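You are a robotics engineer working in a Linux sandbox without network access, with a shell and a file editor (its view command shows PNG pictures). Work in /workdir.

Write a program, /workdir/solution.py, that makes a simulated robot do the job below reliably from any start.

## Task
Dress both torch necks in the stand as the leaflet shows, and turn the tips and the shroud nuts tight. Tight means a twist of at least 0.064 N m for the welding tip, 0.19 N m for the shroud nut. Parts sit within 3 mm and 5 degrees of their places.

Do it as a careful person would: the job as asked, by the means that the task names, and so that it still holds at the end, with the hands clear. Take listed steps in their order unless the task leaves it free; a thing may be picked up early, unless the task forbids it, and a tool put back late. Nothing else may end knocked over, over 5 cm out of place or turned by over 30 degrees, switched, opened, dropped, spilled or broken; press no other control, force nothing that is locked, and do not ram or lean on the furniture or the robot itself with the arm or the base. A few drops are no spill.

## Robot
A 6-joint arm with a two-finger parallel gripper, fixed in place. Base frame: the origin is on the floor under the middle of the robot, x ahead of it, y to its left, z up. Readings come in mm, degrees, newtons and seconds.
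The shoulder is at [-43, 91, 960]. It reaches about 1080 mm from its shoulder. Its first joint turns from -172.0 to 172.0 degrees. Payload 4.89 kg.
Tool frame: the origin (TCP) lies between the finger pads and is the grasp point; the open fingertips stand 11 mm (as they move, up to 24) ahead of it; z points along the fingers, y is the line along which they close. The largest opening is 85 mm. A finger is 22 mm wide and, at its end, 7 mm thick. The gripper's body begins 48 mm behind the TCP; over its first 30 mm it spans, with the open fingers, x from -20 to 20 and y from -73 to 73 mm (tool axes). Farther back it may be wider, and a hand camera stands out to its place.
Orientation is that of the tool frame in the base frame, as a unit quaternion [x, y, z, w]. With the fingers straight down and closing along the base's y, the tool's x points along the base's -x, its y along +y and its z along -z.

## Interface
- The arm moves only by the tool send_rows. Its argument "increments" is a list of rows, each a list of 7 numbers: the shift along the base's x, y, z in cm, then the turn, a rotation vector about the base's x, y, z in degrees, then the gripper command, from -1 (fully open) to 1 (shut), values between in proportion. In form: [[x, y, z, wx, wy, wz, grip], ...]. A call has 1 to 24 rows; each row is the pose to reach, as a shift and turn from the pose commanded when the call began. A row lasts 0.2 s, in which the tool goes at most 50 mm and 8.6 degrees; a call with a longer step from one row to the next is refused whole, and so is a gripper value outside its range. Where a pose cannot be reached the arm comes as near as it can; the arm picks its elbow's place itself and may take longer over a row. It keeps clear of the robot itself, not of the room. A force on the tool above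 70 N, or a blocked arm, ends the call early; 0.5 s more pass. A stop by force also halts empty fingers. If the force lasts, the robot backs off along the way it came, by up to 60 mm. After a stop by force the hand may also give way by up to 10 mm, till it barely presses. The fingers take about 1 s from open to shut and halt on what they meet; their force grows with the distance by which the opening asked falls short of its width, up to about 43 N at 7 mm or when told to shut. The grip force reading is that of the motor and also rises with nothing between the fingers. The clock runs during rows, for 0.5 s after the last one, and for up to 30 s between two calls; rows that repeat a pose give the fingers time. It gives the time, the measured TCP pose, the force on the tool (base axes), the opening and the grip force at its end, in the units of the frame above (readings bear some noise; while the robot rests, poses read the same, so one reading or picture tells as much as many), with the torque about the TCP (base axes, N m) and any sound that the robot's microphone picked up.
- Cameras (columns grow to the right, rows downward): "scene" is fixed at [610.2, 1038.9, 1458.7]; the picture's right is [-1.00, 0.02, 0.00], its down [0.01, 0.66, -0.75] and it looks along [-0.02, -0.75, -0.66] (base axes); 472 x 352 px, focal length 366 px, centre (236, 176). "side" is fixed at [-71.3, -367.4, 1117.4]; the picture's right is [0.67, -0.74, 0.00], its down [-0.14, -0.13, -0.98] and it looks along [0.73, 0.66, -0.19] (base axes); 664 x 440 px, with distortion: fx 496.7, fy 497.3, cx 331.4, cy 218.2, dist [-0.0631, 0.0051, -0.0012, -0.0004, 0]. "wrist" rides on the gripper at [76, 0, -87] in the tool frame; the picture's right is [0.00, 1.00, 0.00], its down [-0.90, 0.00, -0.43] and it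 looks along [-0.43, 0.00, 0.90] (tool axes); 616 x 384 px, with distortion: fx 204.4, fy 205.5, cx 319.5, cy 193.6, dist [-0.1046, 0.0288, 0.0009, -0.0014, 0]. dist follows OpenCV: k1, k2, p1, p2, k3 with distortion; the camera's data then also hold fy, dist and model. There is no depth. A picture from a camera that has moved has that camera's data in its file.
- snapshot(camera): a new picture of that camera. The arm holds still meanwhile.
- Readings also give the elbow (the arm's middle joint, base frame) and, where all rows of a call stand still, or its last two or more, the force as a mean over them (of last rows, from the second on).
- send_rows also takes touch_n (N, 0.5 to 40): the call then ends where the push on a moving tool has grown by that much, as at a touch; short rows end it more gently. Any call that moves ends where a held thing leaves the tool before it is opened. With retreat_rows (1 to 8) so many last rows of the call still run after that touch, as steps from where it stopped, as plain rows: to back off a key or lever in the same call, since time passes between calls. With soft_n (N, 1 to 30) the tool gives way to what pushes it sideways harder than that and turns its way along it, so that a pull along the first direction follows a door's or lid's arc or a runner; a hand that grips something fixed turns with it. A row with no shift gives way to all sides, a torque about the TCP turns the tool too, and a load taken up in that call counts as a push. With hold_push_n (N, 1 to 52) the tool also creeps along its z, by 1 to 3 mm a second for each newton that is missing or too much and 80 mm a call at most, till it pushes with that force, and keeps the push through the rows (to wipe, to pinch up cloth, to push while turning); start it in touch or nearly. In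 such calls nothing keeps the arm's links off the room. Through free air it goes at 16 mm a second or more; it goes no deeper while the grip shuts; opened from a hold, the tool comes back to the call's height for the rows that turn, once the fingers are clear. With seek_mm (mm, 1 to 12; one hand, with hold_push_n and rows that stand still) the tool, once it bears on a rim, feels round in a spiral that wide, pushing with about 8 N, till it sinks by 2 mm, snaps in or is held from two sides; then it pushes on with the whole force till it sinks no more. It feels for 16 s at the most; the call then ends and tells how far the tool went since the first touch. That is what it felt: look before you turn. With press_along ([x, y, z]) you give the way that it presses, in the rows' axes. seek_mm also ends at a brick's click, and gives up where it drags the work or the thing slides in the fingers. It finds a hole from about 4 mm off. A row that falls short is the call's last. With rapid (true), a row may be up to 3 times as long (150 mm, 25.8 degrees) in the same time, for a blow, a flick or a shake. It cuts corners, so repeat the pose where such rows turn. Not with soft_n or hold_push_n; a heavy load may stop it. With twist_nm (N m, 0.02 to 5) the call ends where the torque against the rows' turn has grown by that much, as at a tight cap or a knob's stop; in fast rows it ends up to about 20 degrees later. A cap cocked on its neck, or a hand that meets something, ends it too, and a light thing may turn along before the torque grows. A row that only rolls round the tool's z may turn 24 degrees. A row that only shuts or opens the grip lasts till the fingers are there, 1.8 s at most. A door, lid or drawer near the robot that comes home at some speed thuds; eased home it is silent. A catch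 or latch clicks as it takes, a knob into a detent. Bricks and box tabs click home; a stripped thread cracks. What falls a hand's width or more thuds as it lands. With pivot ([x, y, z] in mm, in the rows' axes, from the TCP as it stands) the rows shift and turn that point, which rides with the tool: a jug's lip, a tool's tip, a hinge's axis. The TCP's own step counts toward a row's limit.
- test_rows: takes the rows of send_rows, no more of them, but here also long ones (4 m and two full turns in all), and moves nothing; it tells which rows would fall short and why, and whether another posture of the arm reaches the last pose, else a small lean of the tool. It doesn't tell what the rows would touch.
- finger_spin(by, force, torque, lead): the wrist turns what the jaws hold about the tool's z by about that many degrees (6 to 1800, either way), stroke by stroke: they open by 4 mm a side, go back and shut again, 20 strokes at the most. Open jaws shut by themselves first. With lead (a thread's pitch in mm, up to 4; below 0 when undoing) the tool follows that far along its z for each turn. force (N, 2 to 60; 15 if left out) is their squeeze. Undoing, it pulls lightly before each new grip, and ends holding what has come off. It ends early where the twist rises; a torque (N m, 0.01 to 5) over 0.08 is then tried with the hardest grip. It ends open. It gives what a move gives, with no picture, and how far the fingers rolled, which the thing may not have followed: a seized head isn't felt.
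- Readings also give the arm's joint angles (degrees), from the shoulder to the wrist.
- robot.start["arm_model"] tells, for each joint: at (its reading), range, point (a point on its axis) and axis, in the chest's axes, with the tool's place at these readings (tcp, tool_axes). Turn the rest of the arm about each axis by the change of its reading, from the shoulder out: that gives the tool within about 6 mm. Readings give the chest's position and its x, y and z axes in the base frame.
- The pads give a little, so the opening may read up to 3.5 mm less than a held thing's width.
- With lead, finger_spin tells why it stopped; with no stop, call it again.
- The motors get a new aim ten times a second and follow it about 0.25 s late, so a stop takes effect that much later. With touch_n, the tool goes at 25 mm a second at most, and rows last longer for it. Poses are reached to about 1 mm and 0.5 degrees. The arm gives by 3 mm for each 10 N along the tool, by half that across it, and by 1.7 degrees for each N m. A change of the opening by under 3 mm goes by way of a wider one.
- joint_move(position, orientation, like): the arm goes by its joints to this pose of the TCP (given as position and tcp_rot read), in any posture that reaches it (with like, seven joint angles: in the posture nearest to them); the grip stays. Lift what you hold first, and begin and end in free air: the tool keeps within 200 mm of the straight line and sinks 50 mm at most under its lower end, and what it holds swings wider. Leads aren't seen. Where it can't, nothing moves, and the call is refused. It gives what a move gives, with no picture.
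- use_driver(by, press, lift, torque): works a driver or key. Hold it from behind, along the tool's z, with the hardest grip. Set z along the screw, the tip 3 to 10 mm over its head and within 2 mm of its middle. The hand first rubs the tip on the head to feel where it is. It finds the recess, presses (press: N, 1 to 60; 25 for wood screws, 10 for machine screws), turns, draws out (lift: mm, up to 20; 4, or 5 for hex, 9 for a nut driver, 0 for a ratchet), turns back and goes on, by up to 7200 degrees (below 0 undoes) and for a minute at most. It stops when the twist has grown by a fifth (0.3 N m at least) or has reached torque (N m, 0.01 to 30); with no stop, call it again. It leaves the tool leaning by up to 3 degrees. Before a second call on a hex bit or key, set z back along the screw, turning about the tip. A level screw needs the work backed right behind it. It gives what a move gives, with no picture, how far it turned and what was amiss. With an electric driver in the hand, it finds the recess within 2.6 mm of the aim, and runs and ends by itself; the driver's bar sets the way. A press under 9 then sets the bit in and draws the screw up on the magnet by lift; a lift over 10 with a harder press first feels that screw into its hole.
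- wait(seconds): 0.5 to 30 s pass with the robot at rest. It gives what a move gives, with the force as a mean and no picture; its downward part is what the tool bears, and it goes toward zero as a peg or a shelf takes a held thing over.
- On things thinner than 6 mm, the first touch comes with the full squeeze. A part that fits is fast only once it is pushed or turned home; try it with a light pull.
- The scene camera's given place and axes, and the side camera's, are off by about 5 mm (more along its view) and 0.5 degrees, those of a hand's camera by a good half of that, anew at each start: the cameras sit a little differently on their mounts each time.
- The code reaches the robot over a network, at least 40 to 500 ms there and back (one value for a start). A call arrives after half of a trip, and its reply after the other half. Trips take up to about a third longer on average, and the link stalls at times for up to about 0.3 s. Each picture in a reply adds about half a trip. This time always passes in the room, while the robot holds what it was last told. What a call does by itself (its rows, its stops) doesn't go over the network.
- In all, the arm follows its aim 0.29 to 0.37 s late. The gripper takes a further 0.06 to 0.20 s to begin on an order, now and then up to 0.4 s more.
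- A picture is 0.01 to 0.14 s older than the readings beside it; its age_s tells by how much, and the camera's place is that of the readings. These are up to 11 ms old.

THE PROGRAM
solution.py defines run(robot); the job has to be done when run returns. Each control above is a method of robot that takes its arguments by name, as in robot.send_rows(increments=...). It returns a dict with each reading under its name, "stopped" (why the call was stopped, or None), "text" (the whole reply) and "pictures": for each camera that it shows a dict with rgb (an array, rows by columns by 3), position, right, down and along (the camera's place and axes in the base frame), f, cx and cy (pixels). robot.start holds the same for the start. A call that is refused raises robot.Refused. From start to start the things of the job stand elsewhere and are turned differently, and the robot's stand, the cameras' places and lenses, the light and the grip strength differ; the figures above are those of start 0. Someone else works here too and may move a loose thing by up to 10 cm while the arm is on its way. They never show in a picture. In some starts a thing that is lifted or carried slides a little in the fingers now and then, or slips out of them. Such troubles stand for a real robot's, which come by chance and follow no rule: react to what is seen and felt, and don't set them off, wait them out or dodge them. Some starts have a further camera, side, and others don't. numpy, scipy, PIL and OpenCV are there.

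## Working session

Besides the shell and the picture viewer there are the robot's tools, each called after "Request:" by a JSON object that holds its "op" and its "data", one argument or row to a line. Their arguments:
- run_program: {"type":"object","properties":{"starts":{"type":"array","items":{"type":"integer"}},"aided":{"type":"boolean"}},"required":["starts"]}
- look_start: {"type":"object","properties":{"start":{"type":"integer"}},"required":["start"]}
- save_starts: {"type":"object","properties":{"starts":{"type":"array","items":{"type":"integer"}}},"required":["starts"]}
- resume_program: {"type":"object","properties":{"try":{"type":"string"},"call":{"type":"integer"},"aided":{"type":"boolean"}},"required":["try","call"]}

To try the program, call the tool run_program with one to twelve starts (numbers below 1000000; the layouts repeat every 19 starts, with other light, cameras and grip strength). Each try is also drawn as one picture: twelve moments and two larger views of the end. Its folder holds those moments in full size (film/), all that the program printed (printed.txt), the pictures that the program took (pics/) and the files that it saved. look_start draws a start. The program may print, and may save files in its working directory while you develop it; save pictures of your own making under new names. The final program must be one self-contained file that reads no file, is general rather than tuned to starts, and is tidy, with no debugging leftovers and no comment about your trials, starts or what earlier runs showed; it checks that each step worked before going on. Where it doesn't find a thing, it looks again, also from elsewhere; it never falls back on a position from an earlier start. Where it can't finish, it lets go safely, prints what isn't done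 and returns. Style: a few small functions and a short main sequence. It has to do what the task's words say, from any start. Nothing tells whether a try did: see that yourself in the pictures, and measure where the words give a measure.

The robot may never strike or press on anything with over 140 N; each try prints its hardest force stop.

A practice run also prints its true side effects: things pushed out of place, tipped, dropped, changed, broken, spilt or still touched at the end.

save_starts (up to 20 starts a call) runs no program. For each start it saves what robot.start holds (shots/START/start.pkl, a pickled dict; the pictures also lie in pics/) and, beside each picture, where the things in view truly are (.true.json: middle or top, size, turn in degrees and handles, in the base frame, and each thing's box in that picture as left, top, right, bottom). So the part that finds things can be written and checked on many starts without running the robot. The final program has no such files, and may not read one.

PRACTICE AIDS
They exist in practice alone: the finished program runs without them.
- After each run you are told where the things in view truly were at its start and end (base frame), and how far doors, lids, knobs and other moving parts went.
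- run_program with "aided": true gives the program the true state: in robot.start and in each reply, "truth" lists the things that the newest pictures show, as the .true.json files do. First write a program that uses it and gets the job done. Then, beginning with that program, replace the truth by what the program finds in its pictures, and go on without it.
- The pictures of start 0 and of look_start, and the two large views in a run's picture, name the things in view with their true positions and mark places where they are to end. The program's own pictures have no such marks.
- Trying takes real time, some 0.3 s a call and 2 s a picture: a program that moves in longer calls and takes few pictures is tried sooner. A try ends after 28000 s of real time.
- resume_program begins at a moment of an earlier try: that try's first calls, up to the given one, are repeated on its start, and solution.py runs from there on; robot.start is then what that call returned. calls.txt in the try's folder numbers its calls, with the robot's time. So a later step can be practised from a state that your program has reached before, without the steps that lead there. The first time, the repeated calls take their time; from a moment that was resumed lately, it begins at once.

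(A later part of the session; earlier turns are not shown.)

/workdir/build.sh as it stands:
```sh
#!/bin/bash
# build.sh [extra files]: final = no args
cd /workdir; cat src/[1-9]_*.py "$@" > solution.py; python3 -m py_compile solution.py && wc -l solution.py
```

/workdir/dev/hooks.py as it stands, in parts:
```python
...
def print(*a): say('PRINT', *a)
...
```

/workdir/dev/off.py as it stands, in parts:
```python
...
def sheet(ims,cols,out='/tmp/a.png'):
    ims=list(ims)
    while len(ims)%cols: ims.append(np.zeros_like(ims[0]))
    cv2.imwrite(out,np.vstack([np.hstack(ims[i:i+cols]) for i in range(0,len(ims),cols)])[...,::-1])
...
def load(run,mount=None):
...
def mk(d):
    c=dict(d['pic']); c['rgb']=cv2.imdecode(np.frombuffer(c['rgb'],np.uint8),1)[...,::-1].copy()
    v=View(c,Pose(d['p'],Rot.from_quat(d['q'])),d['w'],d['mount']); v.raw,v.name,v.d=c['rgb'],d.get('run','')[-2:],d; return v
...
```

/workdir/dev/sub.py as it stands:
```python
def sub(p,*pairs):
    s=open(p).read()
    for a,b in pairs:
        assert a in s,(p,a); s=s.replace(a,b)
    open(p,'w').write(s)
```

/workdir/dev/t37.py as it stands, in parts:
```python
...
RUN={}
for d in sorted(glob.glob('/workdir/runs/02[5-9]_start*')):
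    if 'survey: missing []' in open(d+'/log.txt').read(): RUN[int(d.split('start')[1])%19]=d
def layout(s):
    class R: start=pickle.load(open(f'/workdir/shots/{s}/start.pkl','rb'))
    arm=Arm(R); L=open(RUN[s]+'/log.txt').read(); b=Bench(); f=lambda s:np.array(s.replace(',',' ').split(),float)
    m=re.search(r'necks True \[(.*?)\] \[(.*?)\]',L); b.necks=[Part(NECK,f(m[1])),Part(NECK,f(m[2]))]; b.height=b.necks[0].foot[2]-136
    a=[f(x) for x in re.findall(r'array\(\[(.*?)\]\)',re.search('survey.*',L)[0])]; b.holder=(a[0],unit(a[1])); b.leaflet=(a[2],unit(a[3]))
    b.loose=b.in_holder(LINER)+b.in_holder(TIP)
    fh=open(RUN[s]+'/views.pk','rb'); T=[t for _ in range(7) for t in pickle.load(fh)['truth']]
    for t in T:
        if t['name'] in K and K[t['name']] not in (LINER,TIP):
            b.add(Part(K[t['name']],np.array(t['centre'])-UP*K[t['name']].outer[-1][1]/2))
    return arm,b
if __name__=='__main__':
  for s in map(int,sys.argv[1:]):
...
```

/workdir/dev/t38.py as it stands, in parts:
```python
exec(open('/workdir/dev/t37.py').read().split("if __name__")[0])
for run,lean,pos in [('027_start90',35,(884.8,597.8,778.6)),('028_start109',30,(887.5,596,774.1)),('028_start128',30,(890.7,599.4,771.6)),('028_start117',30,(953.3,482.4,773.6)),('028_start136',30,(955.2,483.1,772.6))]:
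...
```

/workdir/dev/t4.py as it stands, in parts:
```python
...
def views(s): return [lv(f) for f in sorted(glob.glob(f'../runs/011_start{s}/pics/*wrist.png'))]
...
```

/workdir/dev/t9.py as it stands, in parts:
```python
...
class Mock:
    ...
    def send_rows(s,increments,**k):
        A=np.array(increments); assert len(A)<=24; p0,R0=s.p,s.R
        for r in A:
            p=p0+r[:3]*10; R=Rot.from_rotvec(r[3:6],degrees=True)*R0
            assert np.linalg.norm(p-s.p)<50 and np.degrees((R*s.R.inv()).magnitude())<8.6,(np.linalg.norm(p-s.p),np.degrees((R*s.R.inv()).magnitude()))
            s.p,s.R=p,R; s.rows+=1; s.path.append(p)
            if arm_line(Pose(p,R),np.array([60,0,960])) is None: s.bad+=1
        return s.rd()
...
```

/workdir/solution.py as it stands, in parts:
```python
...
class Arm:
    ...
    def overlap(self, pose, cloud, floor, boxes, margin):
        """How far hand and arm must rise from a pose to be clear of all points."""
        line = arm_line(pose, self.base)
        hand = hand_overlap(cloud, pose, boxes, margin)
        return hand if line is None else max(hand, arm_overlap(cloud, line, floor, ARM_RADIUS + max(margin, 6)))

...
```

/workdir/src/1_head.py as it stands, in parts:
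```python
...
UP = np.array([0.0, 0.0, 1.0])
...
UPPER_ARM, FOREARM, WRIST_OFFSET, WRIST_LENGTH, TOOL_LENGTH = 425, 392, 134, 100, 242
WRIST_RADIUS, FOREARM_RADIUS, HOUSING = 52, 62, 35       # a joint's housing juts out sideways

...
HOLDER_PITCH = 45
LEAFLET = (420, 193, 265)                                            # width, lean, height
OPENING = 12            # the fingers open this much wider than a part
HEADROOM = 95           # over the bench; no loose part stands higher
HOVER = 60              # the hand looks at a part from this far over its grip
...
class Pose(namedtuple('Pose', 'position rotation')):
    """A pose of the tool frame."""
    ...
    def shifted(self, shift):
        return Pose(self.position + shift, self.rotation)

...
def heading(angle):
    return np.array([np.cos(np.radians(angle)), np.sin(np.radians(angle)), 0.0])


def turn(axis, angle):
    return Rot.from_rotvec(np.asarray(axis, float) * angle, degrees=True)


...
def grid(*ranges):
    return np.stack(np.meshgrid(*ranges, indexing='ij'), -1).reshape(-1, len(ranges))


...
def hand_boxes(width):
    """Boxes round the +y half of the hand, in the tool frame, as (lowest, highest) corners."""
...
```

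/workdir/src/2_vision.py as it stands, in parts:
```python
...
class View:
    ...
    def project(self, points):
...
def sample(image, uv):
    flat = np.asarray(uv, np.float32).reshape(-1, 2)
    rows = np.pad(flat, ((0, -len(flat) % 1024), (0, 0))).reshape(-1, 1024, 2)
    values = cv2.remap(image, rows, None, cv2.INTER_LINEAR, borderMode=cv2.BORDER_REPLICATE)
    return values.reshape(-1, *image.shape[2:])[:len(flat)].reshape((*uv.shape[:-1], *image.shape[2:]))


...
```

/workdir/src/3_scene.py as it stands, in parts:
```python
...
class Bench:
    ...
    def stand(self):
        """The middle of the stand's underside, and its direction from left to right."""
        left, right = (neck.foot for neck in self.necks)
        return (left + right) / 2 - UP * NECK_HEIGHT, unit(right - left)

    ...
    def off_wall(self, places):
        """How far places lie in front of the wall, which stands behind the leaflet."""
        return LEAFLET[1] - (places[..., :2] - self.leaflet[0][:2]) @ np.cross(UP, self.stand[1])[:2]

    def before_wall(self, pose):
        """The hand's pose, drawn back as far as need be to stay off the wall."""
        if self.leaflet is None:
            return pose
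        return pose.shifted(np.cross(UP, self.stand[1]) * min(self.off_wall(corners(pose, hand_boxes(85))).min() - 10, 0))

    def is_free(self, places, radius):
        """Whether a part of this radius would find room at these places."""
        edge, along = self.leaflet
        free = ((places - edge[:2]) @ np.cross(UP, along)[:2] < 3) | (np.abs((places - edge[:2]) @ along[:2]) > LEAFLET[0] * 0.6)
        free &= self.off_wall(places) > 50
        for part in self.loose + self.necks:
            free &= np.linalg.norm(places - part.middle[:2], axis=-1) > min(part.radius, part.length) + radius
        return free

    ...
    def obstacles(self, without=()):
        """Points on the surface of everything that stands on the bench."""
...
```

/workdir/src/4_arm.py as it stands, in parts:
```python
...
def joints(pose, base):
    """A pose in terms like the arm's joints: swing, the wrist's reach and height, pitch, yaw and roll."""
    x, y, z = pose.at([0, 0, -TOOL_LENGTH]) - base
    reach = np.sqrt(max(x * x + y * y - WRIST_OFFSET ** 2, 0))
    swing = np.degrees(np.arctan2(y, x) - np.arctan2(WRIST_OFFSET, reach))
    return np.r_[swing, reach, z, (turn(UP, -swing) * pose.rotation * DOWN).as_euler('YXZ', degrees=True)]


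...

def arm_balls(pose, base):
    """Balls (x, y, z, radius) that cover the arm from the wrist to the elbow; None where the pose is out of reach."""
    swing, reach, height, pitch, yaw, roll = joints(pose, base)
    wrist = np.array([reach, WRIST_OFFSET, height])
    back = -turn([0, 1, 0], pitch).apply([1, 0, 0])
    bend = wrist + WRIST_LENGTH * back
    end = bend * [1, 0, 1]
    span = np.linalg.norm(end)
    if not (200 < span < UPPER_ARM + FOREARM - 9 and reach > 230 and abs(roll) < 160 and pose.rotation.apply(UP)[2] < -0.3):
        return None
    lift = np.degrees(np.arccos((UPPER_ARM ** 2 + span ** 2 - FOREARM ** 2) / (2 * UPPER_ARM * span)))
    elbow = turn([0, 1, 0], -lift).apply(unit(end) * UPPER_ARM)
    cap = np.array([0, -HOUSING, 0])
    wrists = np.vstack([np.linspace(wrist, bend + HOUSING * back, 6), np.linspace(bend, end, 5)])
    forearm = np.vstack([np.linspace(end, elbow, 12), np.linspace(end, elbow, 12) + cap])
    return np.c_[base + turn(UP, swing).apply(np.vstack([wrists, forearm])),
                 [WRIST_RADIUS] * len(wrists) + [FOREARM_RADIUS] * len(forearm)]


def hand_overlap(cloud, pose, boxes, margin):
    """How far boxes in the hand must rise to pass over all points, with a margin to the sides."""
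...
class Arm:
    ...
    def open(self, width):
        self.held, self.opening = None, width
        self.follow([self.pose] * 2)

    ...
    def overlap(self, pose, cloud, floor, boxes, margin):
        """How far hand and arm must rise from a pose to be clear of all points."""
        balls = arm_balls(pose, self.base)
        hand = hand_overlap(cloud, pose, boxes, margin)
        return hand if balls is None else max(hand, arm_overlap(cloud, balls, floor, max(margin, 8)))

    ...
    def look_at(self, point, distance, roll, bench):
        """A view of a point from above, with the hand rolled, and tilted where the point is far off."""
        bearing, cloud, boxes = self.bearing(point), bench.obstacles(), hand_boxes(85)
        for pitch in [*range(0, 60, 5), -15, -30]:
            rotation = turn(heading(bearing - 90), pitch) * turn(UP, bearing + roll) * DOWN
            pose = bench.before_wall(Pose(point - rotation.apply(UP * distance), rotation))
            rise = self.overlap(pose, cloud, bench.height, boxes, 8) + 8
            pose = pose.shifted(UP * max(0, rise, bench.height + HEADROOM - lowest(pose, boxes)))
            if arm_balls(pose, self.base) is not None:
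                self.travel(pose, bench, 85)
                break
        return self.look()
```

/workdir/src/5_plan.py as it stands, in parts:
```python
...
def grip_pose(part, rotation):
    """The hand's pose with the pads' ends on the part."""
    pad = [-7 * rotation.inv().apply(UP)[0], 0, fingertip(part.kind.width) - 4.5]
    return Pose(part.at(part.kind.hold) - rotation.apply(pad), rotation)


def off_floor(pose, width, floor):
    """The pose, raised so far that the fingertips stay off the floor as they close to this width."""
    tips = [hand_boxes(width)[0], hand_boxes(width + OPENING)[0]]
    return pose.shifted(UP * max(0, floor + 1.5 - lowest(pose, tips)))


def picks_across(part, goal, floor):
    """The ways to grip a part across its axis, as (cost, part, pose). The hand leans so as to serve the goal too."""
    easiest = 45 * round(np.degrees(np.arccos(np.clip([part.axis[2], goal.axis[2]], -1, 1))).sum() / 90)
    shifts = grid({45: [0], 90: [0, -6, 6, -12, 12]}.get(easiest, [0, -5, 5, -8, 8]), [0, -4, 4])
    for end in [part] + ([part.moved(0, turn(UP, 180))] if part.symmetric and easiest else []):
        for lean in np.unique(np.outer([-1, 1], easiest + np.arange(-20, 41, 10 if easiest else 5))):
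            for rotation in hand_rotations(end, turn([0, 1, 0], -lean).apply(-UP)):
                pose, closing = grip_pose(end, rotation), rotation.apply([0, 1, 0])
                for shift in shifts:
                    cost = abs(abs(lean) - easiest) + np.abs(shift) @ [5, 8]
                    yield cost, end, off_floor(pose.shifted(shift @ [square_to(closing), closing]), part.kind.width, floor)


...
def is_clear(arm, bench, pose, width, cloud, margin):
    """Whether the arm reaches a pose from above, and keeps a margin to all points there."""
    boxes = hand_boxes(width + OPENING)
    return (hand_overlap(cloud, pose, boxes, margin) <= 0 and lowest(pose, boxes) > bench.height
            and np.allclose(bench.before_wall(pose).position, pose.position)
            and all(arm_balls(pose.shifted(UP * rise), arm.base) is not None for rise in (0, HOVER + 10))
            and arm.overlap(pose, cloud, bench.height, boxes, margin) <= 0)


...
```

```bash
cd /workdir && awk '$1>1130' runs/028_start106/log.txt | grep -v spin | cut -c1-190 | head -50; echo; awk '$1>370 && $1<560' runs/028_start110/log.txt | cut -c1-170 | head -20;  echo; awk '$1>500 && $1<860' runs/028_start107/log.txt | cut -c1-170 | head -40
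```

```text
1167.3    tighten True 8 [0.15, 0.16, 0.05, 0.19, 0.24, 0.28, 0.3, 0.33] w 40.4
1172.0 ## shroud nut real 1391
1172.0  plan axis [-0.09 -0.   -1.  ] w 41 roll -7 -16
1187.5   belief 0.62 shroud nut [ 719.  -646.3  747.6] ax [0. 0. 1.] TRUE d=[-0.  -0.3 -0.4] tilt 0
1187.5  plan axis [-0.09 -0.   -1.  ] w 41 roll -7 -1
1203.7 PRINT Trying again: the fingers missed the shroud nut.
1216.4   on neck False
1235.8 search shroud nut True [(0.66, [789.0, -679.0, 748.0], 1.0), (0.66, [789.0, -679.0, 748.0], 1.0), (0.26, [886.0, -406.0, 761.0], -0.0), (0.23, [881.0, -412.0, 761.0], -0.0)]
1290.2   belief 0.08 shroud nut [ 770.  -289.7  761.2] ax [ 0.79  0.62 -0.01] TRUE d=[-135.  -106.7  -79.8] tilt 0
1336.6 search shroud nut True [(0.55, [205.0, -252.0, 761.0], 0.0), (0.53, [789.0, -679.0, 748.0], 1.0), (0.53, [789.0, -678.0, 748.0], 1.0), (0.51, [206.0, -257.0, 761.0], 0.0)]
1389.5   belief 0.63 shroud nut [ 789.  -678.7  747.8] ax [-0.03  0.04  1.  ] TRUE d=[-0.   0.3 -0.2] tilt 0
1389.5 add False shroud nut [ 789.  -678.7  747.8] ax [-0.03  0.04  1.  ] TRUE d=[-0.   0.3 -0.2] tilt 0
1416.6   belief 0.00 shroud nut [ 218.  -237.9  759.5] ax [ 0.7  -0.72 -0.01] TRUE d=[-687.   -54.9  -81.5] tilt 0
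1439.2   belief 0.04 shroud nut [ 132.3 -342.4  758.9] ax [-0.7   0.71 -0.1 ] TRUE d=[-656.7  336.6   10.9] tilt 0
1477.3   belief 0.01 shroud nut [ 771.2 -294.4  773.1] ax [-0.74 -0.68 -0.03] TRUE d=[-133.8 -111.4  -67.9] tilt 0
1523.4 search shroud nut True [(0.46, [789.0, -677.0, 748.0], 1.0), (0.4, [781.0, -670.0, 761.0], 0.0), (0.38, [879.0, -428.0, 761.0], 0.0), (0.33, [190.0, -261.0, 761.0], -0.0)]
1578.1   belief 0.64 shroud nut [ 789.1 -678.9  747.9] ax [-0.04  0.04  1.  ] TRUE d=[ 0.1  0.1 -0.1] tilt 0
1578.1 add False shroud nut [ 789.1 -678.9  747.9] ax [-0.04  0.04  1.  ] TRUE d=[ 0.1  0.1 -0.1] tilt 0
1611.2   belief 0.00 shroud nut [ 927.5 -221.6  760.5] ax [-0.71  0.7   0.05] TRUE d=[ 22.5 -38.6 -80.5] tilt 0
1639.5   belief 0.00 shroud nut [ 925.3 -222.6  749.8] ax [-0.7   0.71 -0.01] TRUE d=[ 20.3 -39.6 -91.2] tilt 0
1673.2   belief 0.00 shroud nut [ 205.6 -249.9  762.1] ax [-0.7   0.71 -0.09] TRUE d=[-699.4  -66.9  -78.9] tilt 0
1673.2 PRINT Trying again: no shroud nut is at hand.
1692.6   on neck False
1720.0 search shroud nut True [(0.42, [725.0, -554.0, 761.0], 0.0), (0.33, [676.0, -564.0, 761.0], -0.0), (0.27, [753.0, -519.0, 748.0], 1.0), (0.21, [911.0, -368.0, 748.0], -1.0)]
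1767.4   belief 0.00 shroud nut [ 728.9 -550.2  761.5] ax [ 0.99 -0.14 -0.01] TRUE d=[-60.1 128.8  13.5] tilt 0
1792.5   belief 0.00 shroud nut [ 481.1 -168.6  760.9] ax [-0.86  0.5   0.12] TRUE d=[-423.9   14.4  -80.1] tilt 0
1817.8   belief 0.00 shroud nut [ 683.9 -574.6  761.6] ax [ 0.39  0.9  -0.18] TRUE d=[-105.1  104.4   13.6] tilt 0
1839.8   belief 0.00 shroud nut [ 738.  -516.5  763.9] ax [ 0.92 -0.32 -0.24] TRUE d=[-51.  162.5  15.9] tilt 0
1890.2 search shroud nut True [(0.55, [204.0, -254.0, 761.0], 0.0), (0.55, [789.0, -679.0, 748.0], 1.0), (0.55, [789.0, -678.0, 748.0], 1.0), (0.52, [205.0, -257.0, 761.0], 0.0)]
1949.1   belief 0.00 shroud nut [ 217.4 -238.6  759.2] ax [ 0.7  -0.72 -0.02] TRUE d=[-687.6  -55.6  -81.8] tilt 0
1971.7   belief 0.03 shroud nut [ 138.  -337.7  759.3] ax [-0.69  0.72 -0.06] TRUE d=[-651.   341.3   11.3] tilt 0
1998.2   belief 0.07 shroud nut [ 266.4 -162.7  759.8] ax [ 0.25  0.97 -0.  ] TRUE d=[-638.6   20.3  -81.2] tilt 0
2025.0   belief 0.62 shroud nut [ 788.8 -678.7  748. ] ax [-0.04  0.05  1.  ] TRUE d=[-0.2  0.3  0. ] tilt 0
2025.0 add True shroud nut [ 788.8 -678.7  748. ] ax [-0.04  0.05  1.  ] TRUE d=[-0.2  0.3  0. ] tilt 0
2025.0  plan axis [-0.34 -0.   -0.94] w 41 roll 37 111
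2041.9   belief 0.54 shroud nut [ 788.8 -678.7  748. ] ax [-0.04  0.05  1.  ] TRUE d=[-0.2  0.3  0. ] tilt 0
2041.9  plan axis [-0.34 -0.   -0.94] w 41 roll 37 31
2072.9   held [0. 0. 0.] TRUE d=[ 0.3 -0.3  0.7] tilt 4
2076.1   entered [0. 0.] F [ 0.02 -0.01 -0.75]
2081.8   lowered [ 816.5 -267.9  866.5] F [-0.2 -1.  -0.5]
2204.8    tighten True 6 [0.21, 0.19, 0.14, 0.19, 0.26, 0.37] w 40.6
2208.7 PRINT Both necks are dressed, and their tips and nuts are tight.
2210.1 END real 2350

 370.4   entered [0. 0.] F [ 0.19 -0.18 -0.2 ]
 374.4   lowered [720.2 240.2 866.3] F [-0.3  0.2  1. ]
 379.4   on neck True
 379.4 ## gas diffuser real 576
 379.4  plan axis [ 0.  0. -1.] w 22 roll 153 147
 390.4   belief 0.65 gas diffuser [674.2 460.5 750. ] ax [0. 0. 1.] TRUE d=[0.2 0.5 0. ] tilt 0
 390.4  plan axis [ 0.  0. -1.] w 22 roll 153 147
 405.3 PRINT Trying again: the fingers missed the gas diffuser.
 413.7   on neck False
 431.8 search gas diffuser True [(0.73, [705.0, 458.0, 750.0], 1.0), (0.73, [705.0, 458.0, 750.0], 1.0), (0.44, [528.0, 241.0, 751.0], -0.0), (0.44, [529.0, 243.0, 751.0]
 462.1   belief 0.67 gas diffuser [705.1 457.6 750.6] ax [-0.01  0.01  1.  ] TRUE d=[0.1 0.6 0.6] tilt 0
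 462.1 add True gas diffuser [705.1 457.6 750.6] ax [-0.01  0.01  1.  ] TRUE d=[0.1 0.6 0.6] tilt 0
 462.1  plan axis [ 0.  0. -1.] w 22 roll 124 117
 473.9   belief 0.62 gas diffuser [704.9 457.8 750.6] ax [-0.01  0.01  1.  ] TRUE d=[-0.1  0.8  0.6] tilt 0
 473.9  plan axis [ 0.  0. -1.] w 22 roll 124 132
 498.5   held [0. 0. 0.] TRUE d=[-0.5 -0.   0.9] tilt 0
 502.2   entered [0. 0.] F [-0.72 -0.55 -0.16]
 505.3   lowered [720.5 360.  882.9] F [-1.3 -0.3  1.7]
 510.5   on neck True
 510.5 ## gas diffuser real 762

 502.4   belief 0.65 gas diffuser [803.7 645.3 750.1] ax [0. 0. 1.] TRUE d=[-0.3 -0.7  0.1] tilt 0
 502.4  plan axis [-0.34 -0.   -0.94] w 22 roll 28 23
 529.8    REPLY insert/travel heard: thud
 534.1 PRINT Trying again: the gas diffuser slipped.
 543.0   on neck False
 564.5 search gas diffuser True [(0.75, [754.0, 293.0, 762.0], 1.0), (0.75, [754.0, 293.0, 762.0], 1.0), (0.53, [280.0, 197.0, 751.0], -0.0), (0.49, [280.0, 143.0, 751.0]
 604.1   belief 0.76 gas diffuser [754.3 292.6 762.7] ax [-0.01  0.01  1.  ] TRUE d=[-0.7 -0.4  0.7] tilt 180
 604.1 add True gas diffuser [754.3 292.6 762.7] ax [-0.01  0.01  1.  ] TRUE d=[-0.7 -0.4  0.7] tilt 180
 604.1  plan axis [ 0. -0. -1.] w 22 roll 92 126
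 622.3   belief 0.76 gas diffuser [754.4 293.4 762.7] ax [-0.01  0.01  1.  ] TRUE d=[-0.6  0.4  0.7] tilt 180
 622.3  plan axis [-0. -0. -1.] w 22 roll 92 96
 642.0 PRINT Trying again: the fingers missed the gas diffuser.
 650.5   on neck False
 671.6 search gas diffuser True [(0.75, [708.0, 292.0, 762.0], 1.0), (0.75, [708.0, 292.0, 762.0], 1.0), (0.52, [280.0, 201.0, 751.0], -0.0), (0.46, [283.0, 203.0, 751.0]
 710.9   belief 0.75 gas diffuser [708.7 292.3 763.2] ax [-0.    0.01  1.  ] TRUE d=[-1.3  0.3  1.2] tilt 180
 710.9 add True gas diffuser [708.7 292.3 763.2] ax [-0.    0.01  1.  ] TRUE d=[-1.3  0.3  1.2] tilt 180
 710.9  plan axis [ 0.  0. -1.] w 22 roll 121 126
 747.2   belief 0.68 gas diffuser [708.9 292.6 763.2] ax [-0.    0.01  1.  ] TRUE d=[-1.1  0.6  1.2] tilt 180
 747.2  plan axis [-0. -0. -1.] w 22 roll 121 126
 797.8   held [0. 0. 0.] TRUE d=[-0.1  0.8  0.8] tilt 180
 802.8   entered [0. 0.] F [0.04 0.05 0.05]
 806.3   lowered [719.  240.  883.3] F [ 0.1 -0.5  2.8]
 812.3   on neck True
 812.3 ## welding tip real 1069
 812.3  plan axis [ 0.  0. -1.] w 12 roll 105 132
 821.3   match 0.49 welding tip [800.9 100.5 801.5] ax [0. 0. 1.] TRUE d=[-1.1  0.5 -0.5] tilt 0
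 821.3  plan axis [ 0.  0. -1.] w 12 roll 105 102
 848.8   held [0. 0. 0.] TRUE d=[-0.8  1.1 -0.6] tilt 0
 853.7   entered [0. 0.] F [1.24 2.41 2.08]
 853.7   lowered [719.5 360.5 911.5] F [1.24 2.41 2.08]
 853.7    spin fingers rolled: 900.0|strokes: 6 [719.5, 360.5, 908.3]
```

```bash
cd /workdir && cat > dev/t39.py <<'E'
exec(open('/workdir/dev/t37.py').read().split("if __name__")[0])
for s,xy in ((14,(892,600)),(3,(958,488))):
    arm,b=layout(s); p=min(b.loose,key=lambda p:np.linalg.norm(p.middle[:2]-xy)); cloud=b.obstacles([p]); cloud=cloud[cloud[:,2]>800]
    print('layout',s)
    for lean in range(20,71,5):
        ax=np.array([-np.sin(np.radians(lean)),0,-np.cos(np.radians(lean))]); first=Rot.align_vectors([UP,[1,0,0]],[ax,[0,1,0]])[0]; row=[]
        for a in np.arange(0,360,5):
            pose=off_floor(grip_pose(p,turn(UP,a)*first),22,b.height); B=arm_balls(pose,arm.base)
            if B is None or arm_balls(pose.shifted(UP*70),arm.base) is None: continue
            cl=(np.linalg.norm(cloud[:,None]-B[:,:3],axis=-1)-B[:,3]).min(); h=hand_overlap(b.obstacles([p]),pose,hand_boxes(34),3)<=0
            row.append((round(joints(pose,arm.base)[5]),round(cl),'' if h else 'H', '' if (B[:,2]-B[:,3]).min()>748 else 'F'))
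        print(lean,' '.join('%d:%d%s%s'%r for r in sorted(row)))
E
OMP_NUM_THREADS=1 python3 dev/t39.py
cat > dev/t40.py <<'E'
exec(open('/workdir/dev/t37.py').read().split("if __name__")[0])
ims=[]
for s in range(19):
    arm,b=layout(s); fh=open(RUN[s]+'/views.pk','rb'); V=[mk(pickle.load(fh)) for _ in range(7)]
    mid,al=b.stand; back=np.cross(UP,al); uv=grid(np.arange(600,-100,-3),np.arange(-500,500,3)).reshape(234,-1,2); P=mid+uv[...,:1]*back+uv[...,1:]*al
    tot,w=0,1e-6
    for v in V:
        q=v.project(P); n=sample(v.clear,q)/np.linalg.norm(P-v.eye,axis=-1)**4*1e10; tot=tot+n[...,None]*sample(v.image,q); w=w+n
    im=np.clip(tot/w[...,None]*1.2,0,255).astype(np.uint8).copy()
    for d,c in ((380,(0,255,0)),(410,(255,0,0))): y=int((600-d)/3); im[y,::8]=c; im[y,1::8]=c
    cv2.putText(im,'%d leaf %.0f'%(s,(b.leaflet[0]-mid)@back+193),(3,14),0,0.5,(255,255,0),1); ims.append(im)
sheet(ims,5)
E
OMP_NUM_THREADS=1 python3 dev/t40.py
```

```text
layout 14
20 
25 
30 -8:-6 -3:-9 2:-10 7:-9 12:-8 17:-8 22:-6 27:-3
35 -18:-9 -13:-19 -8:-26 -3:-30 2:-30 6:-29 11:-29 16:-27 21:-26 26:-21 31:-14 37:-7
40 -22:-17 -17:-17 -12:-30 -8:-41 -3:-48 2:-49 6:-43 11:-47H 15:-46H 20:-40H 25:-34H 30:-31 36:-26 41:-23H 47:-17H
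45 -25:-19H -21:-13H -16:-15H -12:-28H -7:-39H -3:-47 1:-46H 6:-39H 10:-44H 15:-42H 19:-37H 24:-41H 29:-39H 34:-49H 40:-45H 46:-36H 52:-26H
50 -24:-22H -19:-14H -15:-18H -11:-31H -7:-41H -3:-47H 1:-46H 5:-41H 9:-43H 14:-40H 18:-36H 22:-36H 27:-39H 32:-47H 38:-43H 44:-47H 50:-41H
55 -22:-21H -18:-9HF -14:-12HF -10:-25HF -6:-34HF -2:-39HF 1:-37HF 5:-33HF 9:-35HF 12:-31HF 16:-33HF 21:-34HF 25:-44H 30:-47H 35:-47H 41:-48H 48:-44H
60 -20:-16HF -16:-3HF -12:-4HF -9:-17HF -5:-27HF -2:-32HF 1:-30HF 4:-27HF 8:-37HF 11:-52HF 15:-51HF 18:-53HF 23:-51HF 27:-48HF 32:-49HF 38:-50HF 45:-49H
65 -17:-9HF -14:2HF -10:6HF -7:-6HF -5:-14HF -2:-18HF 1:-16HF 4:-23HF 7:-40HF 9:-54HF 13:-50HF 16:-54HF 20:-56HF 24:-54HF 29:-48HF 34:-44HF 41:-44HF
70 -11:15HF -9:22HF -6:12HF -4:4HF -1:2HF 1:0HF 3:-15HF 5:-29HF 8:-38HF 10:-41HF 13:-42HF 16:-47HF 20:-50HF 24:-54HF
layout 3
20 
25 
30 -11:-9 -6:-11 -1:-11 4:-10 9:-10 14:-9 19:-8 24:-5 29:-1
35 -20:-12 -15:-20 -11:-26 -6:-28 -1:-28 4:-25 9:-26 14:-25 18:-23 23:-18 29:-12 34:-10 39:-6 45:-5
40 -24:-6 -20:-17 -15:-27 -10:-34 -5:-37 -1:-35 4:-30 8:-32 13:-31 18:-27 23:-25 28:-27 33:-31 38:-31 44:-27 50:-19
45 -28:11 -23:-1 -19:-12 -14:-21 -10:-27 -5:-30 -1:-27 3:-22 8:-24 12:-22 17:-18 21:-30 26:-42 31:-53 37:-57 42:-49 48:-38
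50 -26:11 -22:-1 -17:-12 -13:-22 -9:-28 -5:-30 -1:-27 3:-22 7:-24 11:-21 16:-28 20:-41 25:-49 30:-60 35:-60 41:-52 47:-49 53:-53
55 -24:18 -20:6F -16:-5F -12:-15F -8:-21F -4:-22F -1:-20F 3:-15F 7:-15F 10:-15F 14:-29F 18:-43F 23:-55 27:-61 33:-60 38:-58 44:-57 51:-55H
60 -22:29F -18:16F -14:4F -11:-6F -7:-13F -4:-15F -1:-12F 3:-7F 6:-7F 9:-13F 13:-27F 16:-41F 20:-51HF 25:-54HF 30:-59HF 35:-51HF 41:-61F 48:-56H
65 -15:25F -12:13F -9:4F -6:-2F -3:-4F -1:-1F 2:3F 5:3F 8:-6F 11:-18F 14:-28F 18:-33HF 22:-35HF 26:-45HF 31:-50HF 37:-49HF 44:-47HF
70 -13:40F -10:28F -7:19F -5:14F -3:12F 0:14F 2:18F 4:18F 6:9F 9:0F 12:-6F 15:-23HF 18:-40HF 22:-50HF 27:-44HF
```

View /tmp/a.png

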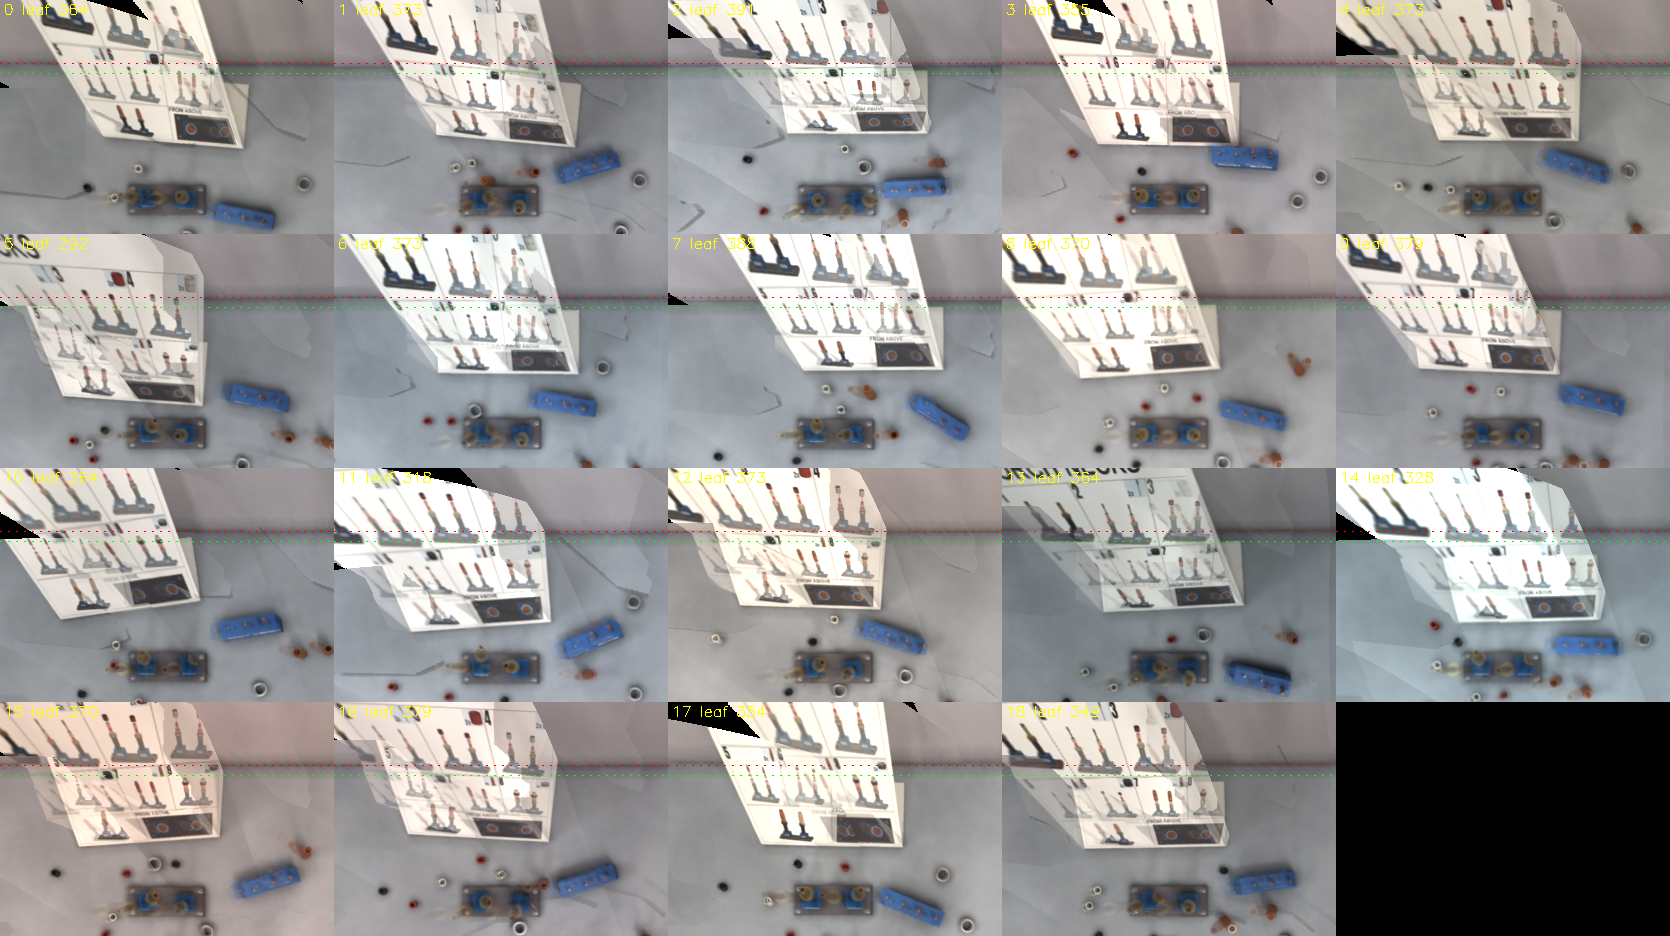

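```bash
cd /workdir && grep -n " 37[5-9]\.[0-9] s" runs/028_start109/calls.txt; cat > dev/exp_arm.py <<'E'

def fk(model, angles):
    P=[np.array(p,float) for p in model['point']]+[np.array(model['tcp'],float)]; A=[np.array(a,float) for a in model['axis']]
    for i in range(7):
        if not A[i].any(): continue
        R=turn(A[i],angles[i]-model['at'][i])
        for k in range(i+1,8): P[k]=P[i]+R.apply(P[k]-P[i])
        for k in range(i+1,7): A[k]=R.apply(A[k])
    return np.array(P)+[0,0,960]
def run(robot):
    import pickle
    np.set_printoptions(suppress=True,precision=1,linewidth=200)
    r=robot.wait(seconds=0.5); print(r['text']); print(robot.start.keys())
    model=robot.start.get('arm_model') or pickle.load(open('/workdir/shots/14/start.pkl','rb'))['arm_model']
    base=np.array([60,0,960.])
    def show(r):
        pose=Pose(np.array(r['position']),Rot.from_quat(r['tcp_rot'])); B=arm_balls(pose,base)
        print(r['position'],r['joint angles'],'elbow',r['elbow'],'leant' in r['text']); print(fk(model,r['joint angles'])[3:].tolist() and fk(model,r['joint angles'])[3:].ravel())
        if B is not None: print(' mine elbow',B[22,:3],'end',B[11,:3],'bend',B[6,:3],'wrist',B[0,:3])
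        return pose
    pose=show(r)
    for k in range(30):
        r=robot.send_rows(increments=[[0,0,-(2.0 if k<2 else 0.2),0,0,0,1-34/42.5]]*2)
        if 'leant' in r['text']: break
    pose=show(r); print(r['text'])
    for c in ('scene','side'):
        try: robot.snapshot(camera=c)
        except Exception as e: print(e)
    r=robot.send_rows(increments=[[0,0,3,0,0,0,1-34/42.5]]*2); pose=show(r)
    out=heading(joints(pose,base)[0])
    for d in range(6,26,2):
        t=robot.test_rows(increments=[[*(out*d/10),0,0,0,0.2]])
        print(d,t['text'][:200].replace('\n','|'))
E
./build.sh dev/exp_arm.py
```

```text
158:158 375.4 s send_rows
159:159 376.6 s joint_move
160:160 379.9 s send_rows
1313 solution.py
```

Request:
{"op": "resume_program", "data": {
  "try": "028_start109",
  "call": 159
}}

```text
start 109: the program ran to its end; ended at 393 s after 25 calls; force stops 0; side effects: none; picture: runs/029_start109/film.png
truly, at the start (base frame, mm): neck liner middle [832.0, 212.0, 772.0], turned -91.0 degrees; insulator ring middle [892.0, 600.0, 747.0], turned -103.0 degrees; gas diffuser middle [682.0, 477.0, 750.0], turned 20.0 degrees; spatter guard middle [648.0, 622.0, 747.0], turned -88.0 degrees; gas shroud middle [734.0, 238.0, 776.0], turned -178.0 degrees; insulator ring middle [689.0, 397.0, 747.0], turned -21.0 degrees; gas diffuser middle [774.0, 588.0, 750.0], turned 76.0 degrees; spatter guard middle [844.0, 531.0, 747.0], turned -129.0 degrees; gas shroud middle [705.0, 152.0, 776.0], turned -175.0 degrees; welding tip middle [830.0, 122.0, 802.0], turned -1.0 degrees; shroud nut middle [854.0, -25.0, 748.0], turned -37.0 degrees; welding tip middle [830.0, 77.0, 802.0], turned -1.0 degrees; shroud nut middle [608.0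, -17.0, 748.0], turned 135.0 degrees; tip holder middle [831.0, 144.0, 764.0], turned -91.0 degrees
truly, at the end (base frame, mm): insulator ring middle [892.0, 600.0, 747.0], turned -103.0 degrees; gas diffuser middle [682.0, 477.0, 750.0], turned 20.0 degrees; spatter guard middle [648.0, 622.0, 747.0], turned -88.0 degrees; gas shroud middle [734.0, 238.0, 776.0], turned -178.0 degrees; insulator ring middle [770.0, 460.0, 847.0], turned -21.0 degrees; gas diffuser middle [774.0, 588.0, 750.0], turned 76.0 degrees; spatter guard middle [844.0, 531.0, 747.0], turned -129.0 degrees; gas shroud middle [705.0, 152.0, 776.0], turned -175.0 degrees; welding tip middle [830.0, 122.0, 802.0], turned -1.0 degrees; shroud nut middle [854.0, -25.0, 748.0], turned -37.0 degrees; welding tip middle [830.0, 77.0, 802.0], turned -1.0 degrees; shroud nut middle [608.0, -17.0, 748.0], turned 135.0 degrees; leaflet middle [1004.0, 322.0, 873.0], turned -89.0 degrees
_width: 34.2
grasp_force: 0.0
joint angles: [26.0, 77.8, 0.0, 21.1, 127.3, 80.5, -16.7]
elbow: [431.2, 188.6, 1050.3]
chest position: [-0.1, 0.1, 960.0]
chest axes: [[1.0, 0.0, 0.0], [0.0, 1.0, 0.0], [0.0, 0.0, 1.0]]
dict_keys(['stopped', 'text', 't', 'position', 'tcp_rot', 'contact_force', 'moment', 'grip_width', 'grasp_force', 'joint angles', 'elbow', 'chest position', 'chest axes', 'pictures', 'arm_model'])
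[887.1, 596.0, 827.6] [26.0, 77.8, 0.0, 21.1, 127.3, 80.5, -16.7] elbow [431.2, 188.6, 1050.3] False
[ 430.3  188.4 1049.9  778.4  358.2  989.3  722.7  472.3  989.3  836.7  546.3  950.1  886.3  596.6  826.8]
 mine elbow [ 433.5  182.  1049.6] end [781.7 351.7 989.8] bend [723.  472.2 989.8] wrist [ 802.   510.7 1037.5]
[886.6, 596.8, 772.2] [26.0, 81.6, 0.0, 21.4, 131.7, 80.5, -16.6] elbow [435.5, 192.1, 1022.1] True
[ 434.8  190.6 1022.1  778.1  358.   934.   722.5  472.2  934.   836.6  546.3  895.5  886.8  596.9  772.6]
 mine elbow [ 437.9  184.4 1021.9] end [781.2 351.9 933.8] bend [722.4 472.3 933.8] wrist [801.3 510.8 981.7]
t: 387.3
position: [886.6, 596.8, 772.2]
tcp_rot: [-0.37, 0.892, 0.1, 0.239]
contact_force: [0.5, 0.6, -0.6]
moment: [0.0, 0.03, 0.03]
grip_width: 34.2
grasp_force: 0.0
joint angles: [26.0, 81.6, 0.0, 21.4, 131.7, 80.5, -16.6]
elbow: [435.5, 192.1, 1022.1]
joints allow a turn about the tool's z of: [190.0, -150.0]
the forearm leant on something, up to 8 N
chest position: [-0.3, -0.0, 960.0]
chest axes: [[1.0, 0.0, 0.0002], [0.0, 1.0, 0.0001], [-0.0002, -0.0001, 1.0]]
[885.7, 595.9, 799.7] [26.0, 79.1, 0.0, 22.4, 130.0, 80.5, -16.7] elbow [432.7, 186.4, 1043.1] True
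[ 432.   189.3 1040.4  777.3  357.6  962.3  721.6  471.8  962.3  835.6  545.8  923.4  885.5  596.2  800.2]
 mine elbow [ 435.2  183.1 1039.8] end [780.4 351.6 961.9] bend [721.6 472.  961.9] wrist [ 800.6  510.6 1009.6]
6 every row is in reach
8 every row is in reach
10 every row is in reach
12 every row is in reach
14 every row is in reach
16 every row is in reach
18 every row is in reach
20 would fall short: row 1 (row 1: joint 3 at its end (1 is at the shoulder); short by 5.0 mm and 0.0 degrees; no clear posture reaches the last pose from here)
22 would fall short: row 1 (row 1: joint 3 at its end (1 is at the shoulder); short by 6.0 mm and 0.0 degrees; no clear posture reaches the last pose from here)
24 would fall short: row 1 (row 1: joint 3 at its end (1 is at the shoulder); short by 9.0 mm and 0.0 degrees; no clear posture reaches the last pose from here)
```

```bash
cd /workdir && python3 - <<'E'
exec(open('dev/sub.py').read())
sub('src/4_arm.py',
('''def arm_balls(pose, base):
    """Balls (x, y, z, radius) that cover the arm from the wrist to the elbow; None where the pose is out of reach."""''',
'''def arm_balls(pose, base, spare=0):
    """Balls (x, y, z, radius) that cover the arm from wrist to elbow; None unless it reaches the pose with so much to spare."""'''),
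("UPPER_ARM + FOREARM - 9 and","UPPER_ARM + FOREARM - spare and"),
("""    cap = np.array([0, -HOUSING, 0])
""",""),
("np.vstack([np.linspace(end, elbow, 12), np.linspace(end, elbow, 12) + cap])","np.vstack([np.linspace(end, elbow, 12) + [0, side, 0] for side in (-HOUSING, 0, HOUSING)])"),
("max(margin, 8)))","max(margin, 6)))"),
("if arm_balls(pose, self.base) is not None:","if arm_balls(pose, self.base, 9) is not None:"))
sub('src/1_head.py',("= 52, 62, 35 ","= 52, 60, 35 "),
("LEAFLET = (420, 193, 265)                                            # width, lean, height\n",
 "LEAFLET = (420, 193, 265)                                            # width, lean, height\nBENCH_DEPTH = 395       # from the stand to the wall behind it, at the least\n"))
sub('src/5_plan.py',("arm_balls(pose.shifted(UP * rise), arm.base) is not None","arm_balls(pose.shifted(UP * rise), arm.base, max(4, 0.75 * margin)) is not None"))
sub('src/3_scene.py',
('''        """How far places lie in front of the wall, which stands behind the leaflet."""
        return LEAFLET[1] - (places[..., :2] - self.leaflet[0][:2]) @ np.cross(UP, self.stand[1])[:2]''',
'''        """How far places lie in front of the wall."""
        middle, along = self.stand
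        return BENCH_DEPTH - (places[..., :2] - middle[:2]) @ np.cross(UP, along)[:2]'''),
("        if self.leaflet is None:\n            return pose","        if not self.necks:\n            return pose"),
("free &= self.off_wall(places) > 50","free &= self.off_wall(places) > 20"))
E
export OMP_NUM_THREADS=1; (timeout 550 python3 dev/t37.py 3 17 0 11 2 12 > /tmp/o1 2>&1 &  timeout 550 python3 dev/t37.py 14 15 4 10 7 8 > /tmp/o2 2>&1; wait); cat /tmp/o1 /tmp/o2 | grep -v "^     \[\|s$"
```

```text
Traceback (most recent call last):
  File "/workdir/dev/t37.py", line 6, in <module>
    if 'survey: missing []' in open(d+'/log.txt').read(): RUN[int(d.split('start')[1])%19]=d
                               ~~~~^^^^^^^^^^^^^^
FileNotFoundError: [Errno 2] No such file or directory: '/workdir/runs/029_start109/log.txt'
Traceback (most recent call last):
  File "/workdir/dev/t37.py", line 6, in <module>
    if 'survey: missing []' in open(d+'/log.txt').read(): RUN[int(d.split('start')[1])%19]=d
                               ~~~~^^^^^^^^^^^^^^
FileNotFoundError: [Errno 2] No such file or directory: '/workdir/runs/029_start109/log.txt'
```

```bash
cd /workdir && sed -i 's/02\[5-9\]_start/02[5-8]_start/' dev/t37.py; export OMP_NUM_THREADS=1; (timeout 550 python3 dev/t37.py 3 17 0 11 2 12 > /tmp/o1 2>&1 &  timeout 550 python3 dev/t37.py 14 15 4 10 7 8 > /tmp/o2 2>&1; wait); cat /tmp/o1 /tmp/o2 | grep -v "^     \[\|s$"
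```

```text
3
     insulator ring [958. 488.] [ 20. 899.  27. -25.   4.   9.] lean 25 clear 10 180
17
     spatter guard [ 943. -369.] [-34. 896.  41. -10.  11.  48.] lean 15 clear 14 181
     spatter guard [1052. -164.] [-16. 895.  27. -24.  -6. -13.] lean 25 clear 22 184
0
     gas diffuser [909. 380.] [ 18. 895.  47.  -7.  -7. -47.] lean 10 clear 59 188
     spatter guard [854. 538.] [ 28. 895.  41. -13.  -7. -27.] lean 15 clear 18 170
11
     insulator ring [1052.   41.] [ -6. 896.  35. -20.   2.   6.] lean 20 clear 54 181
     shroud nut [ 719. -646.] [-53. 891.  46.  -5.   1.   8.] lean 5 clear 159 141
2
     spatter guard [792. 617.] [ 31. 882.  41. -15.   4.  13.] lean 15 clear 17 182
12
     gas diffuser [804. 646.] [ 33. 890.  35. -20.  -1.  -3.] lean 20 clear 36 195
14
     insulator ring [892. 600.] [ 28. 901.  27. -25.   1.   2.] lean 25 clear 11 185
     gas diffuser [774. 588.] [ 32. 895.  49.  -5.  -1. -16.] lean 5 clear 71 196
     spatter guard [844. 531.] [ 27. 895.  45. -10.  -2. -11.] lean 10 clear 19 171
15
     spatter guard [804. 629.] [ 32. 900.  41. -15.  -1.  -2.] lean 15 clear 14 182
4
     gas diffuser [762. 702.] [ 38. 899.  35. -20.  -3.  -7.] lean 20 clear 25 195
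     spatter guard [760. 623.] [ 35. 895.  45.  -8.  -6. -35.] lean 10 clear 21 169
10
     gas diffuser [830. 549.] [  26.  896.   46.   -8.    6. -146.] lean 10 clear 56 195
7
     gas diffuser [903. 374.] [ 16. 895.  49.  -4.  -3. -31.] lean 5 clear 75 196
     spatter guard [702. 703.] [ 40. 900.  45. -10.  -2. -10.] lean 10 clear 70 181
8
     insulator ring [850. 268.] [  8. 861.  45.   9.   4. 157.] lean 10 clear 89 180
     gas shroud [ 956. -190.] [-21. 886.  83.  -4.   3.  36.] lean 5 clear 194 183
```

```bash
cd /workdir && python3 - <<'E'
exec(open('dev/sub.py').read())
sub('src/5_plan.py',
("""        for lean in np.unique(np.outer([-1, 1], easiest + np.arange(-20, 41, 10 if easiest else 5))):""",
"""        for lean in np.unique(np.outer([-1, 1], range(easiest - 20, easiest + 41, 10) if easiest else range(0, 56, 5))):"""))
E
./build.sh dev/hooks.py
```

```text
1359 solution.py
```

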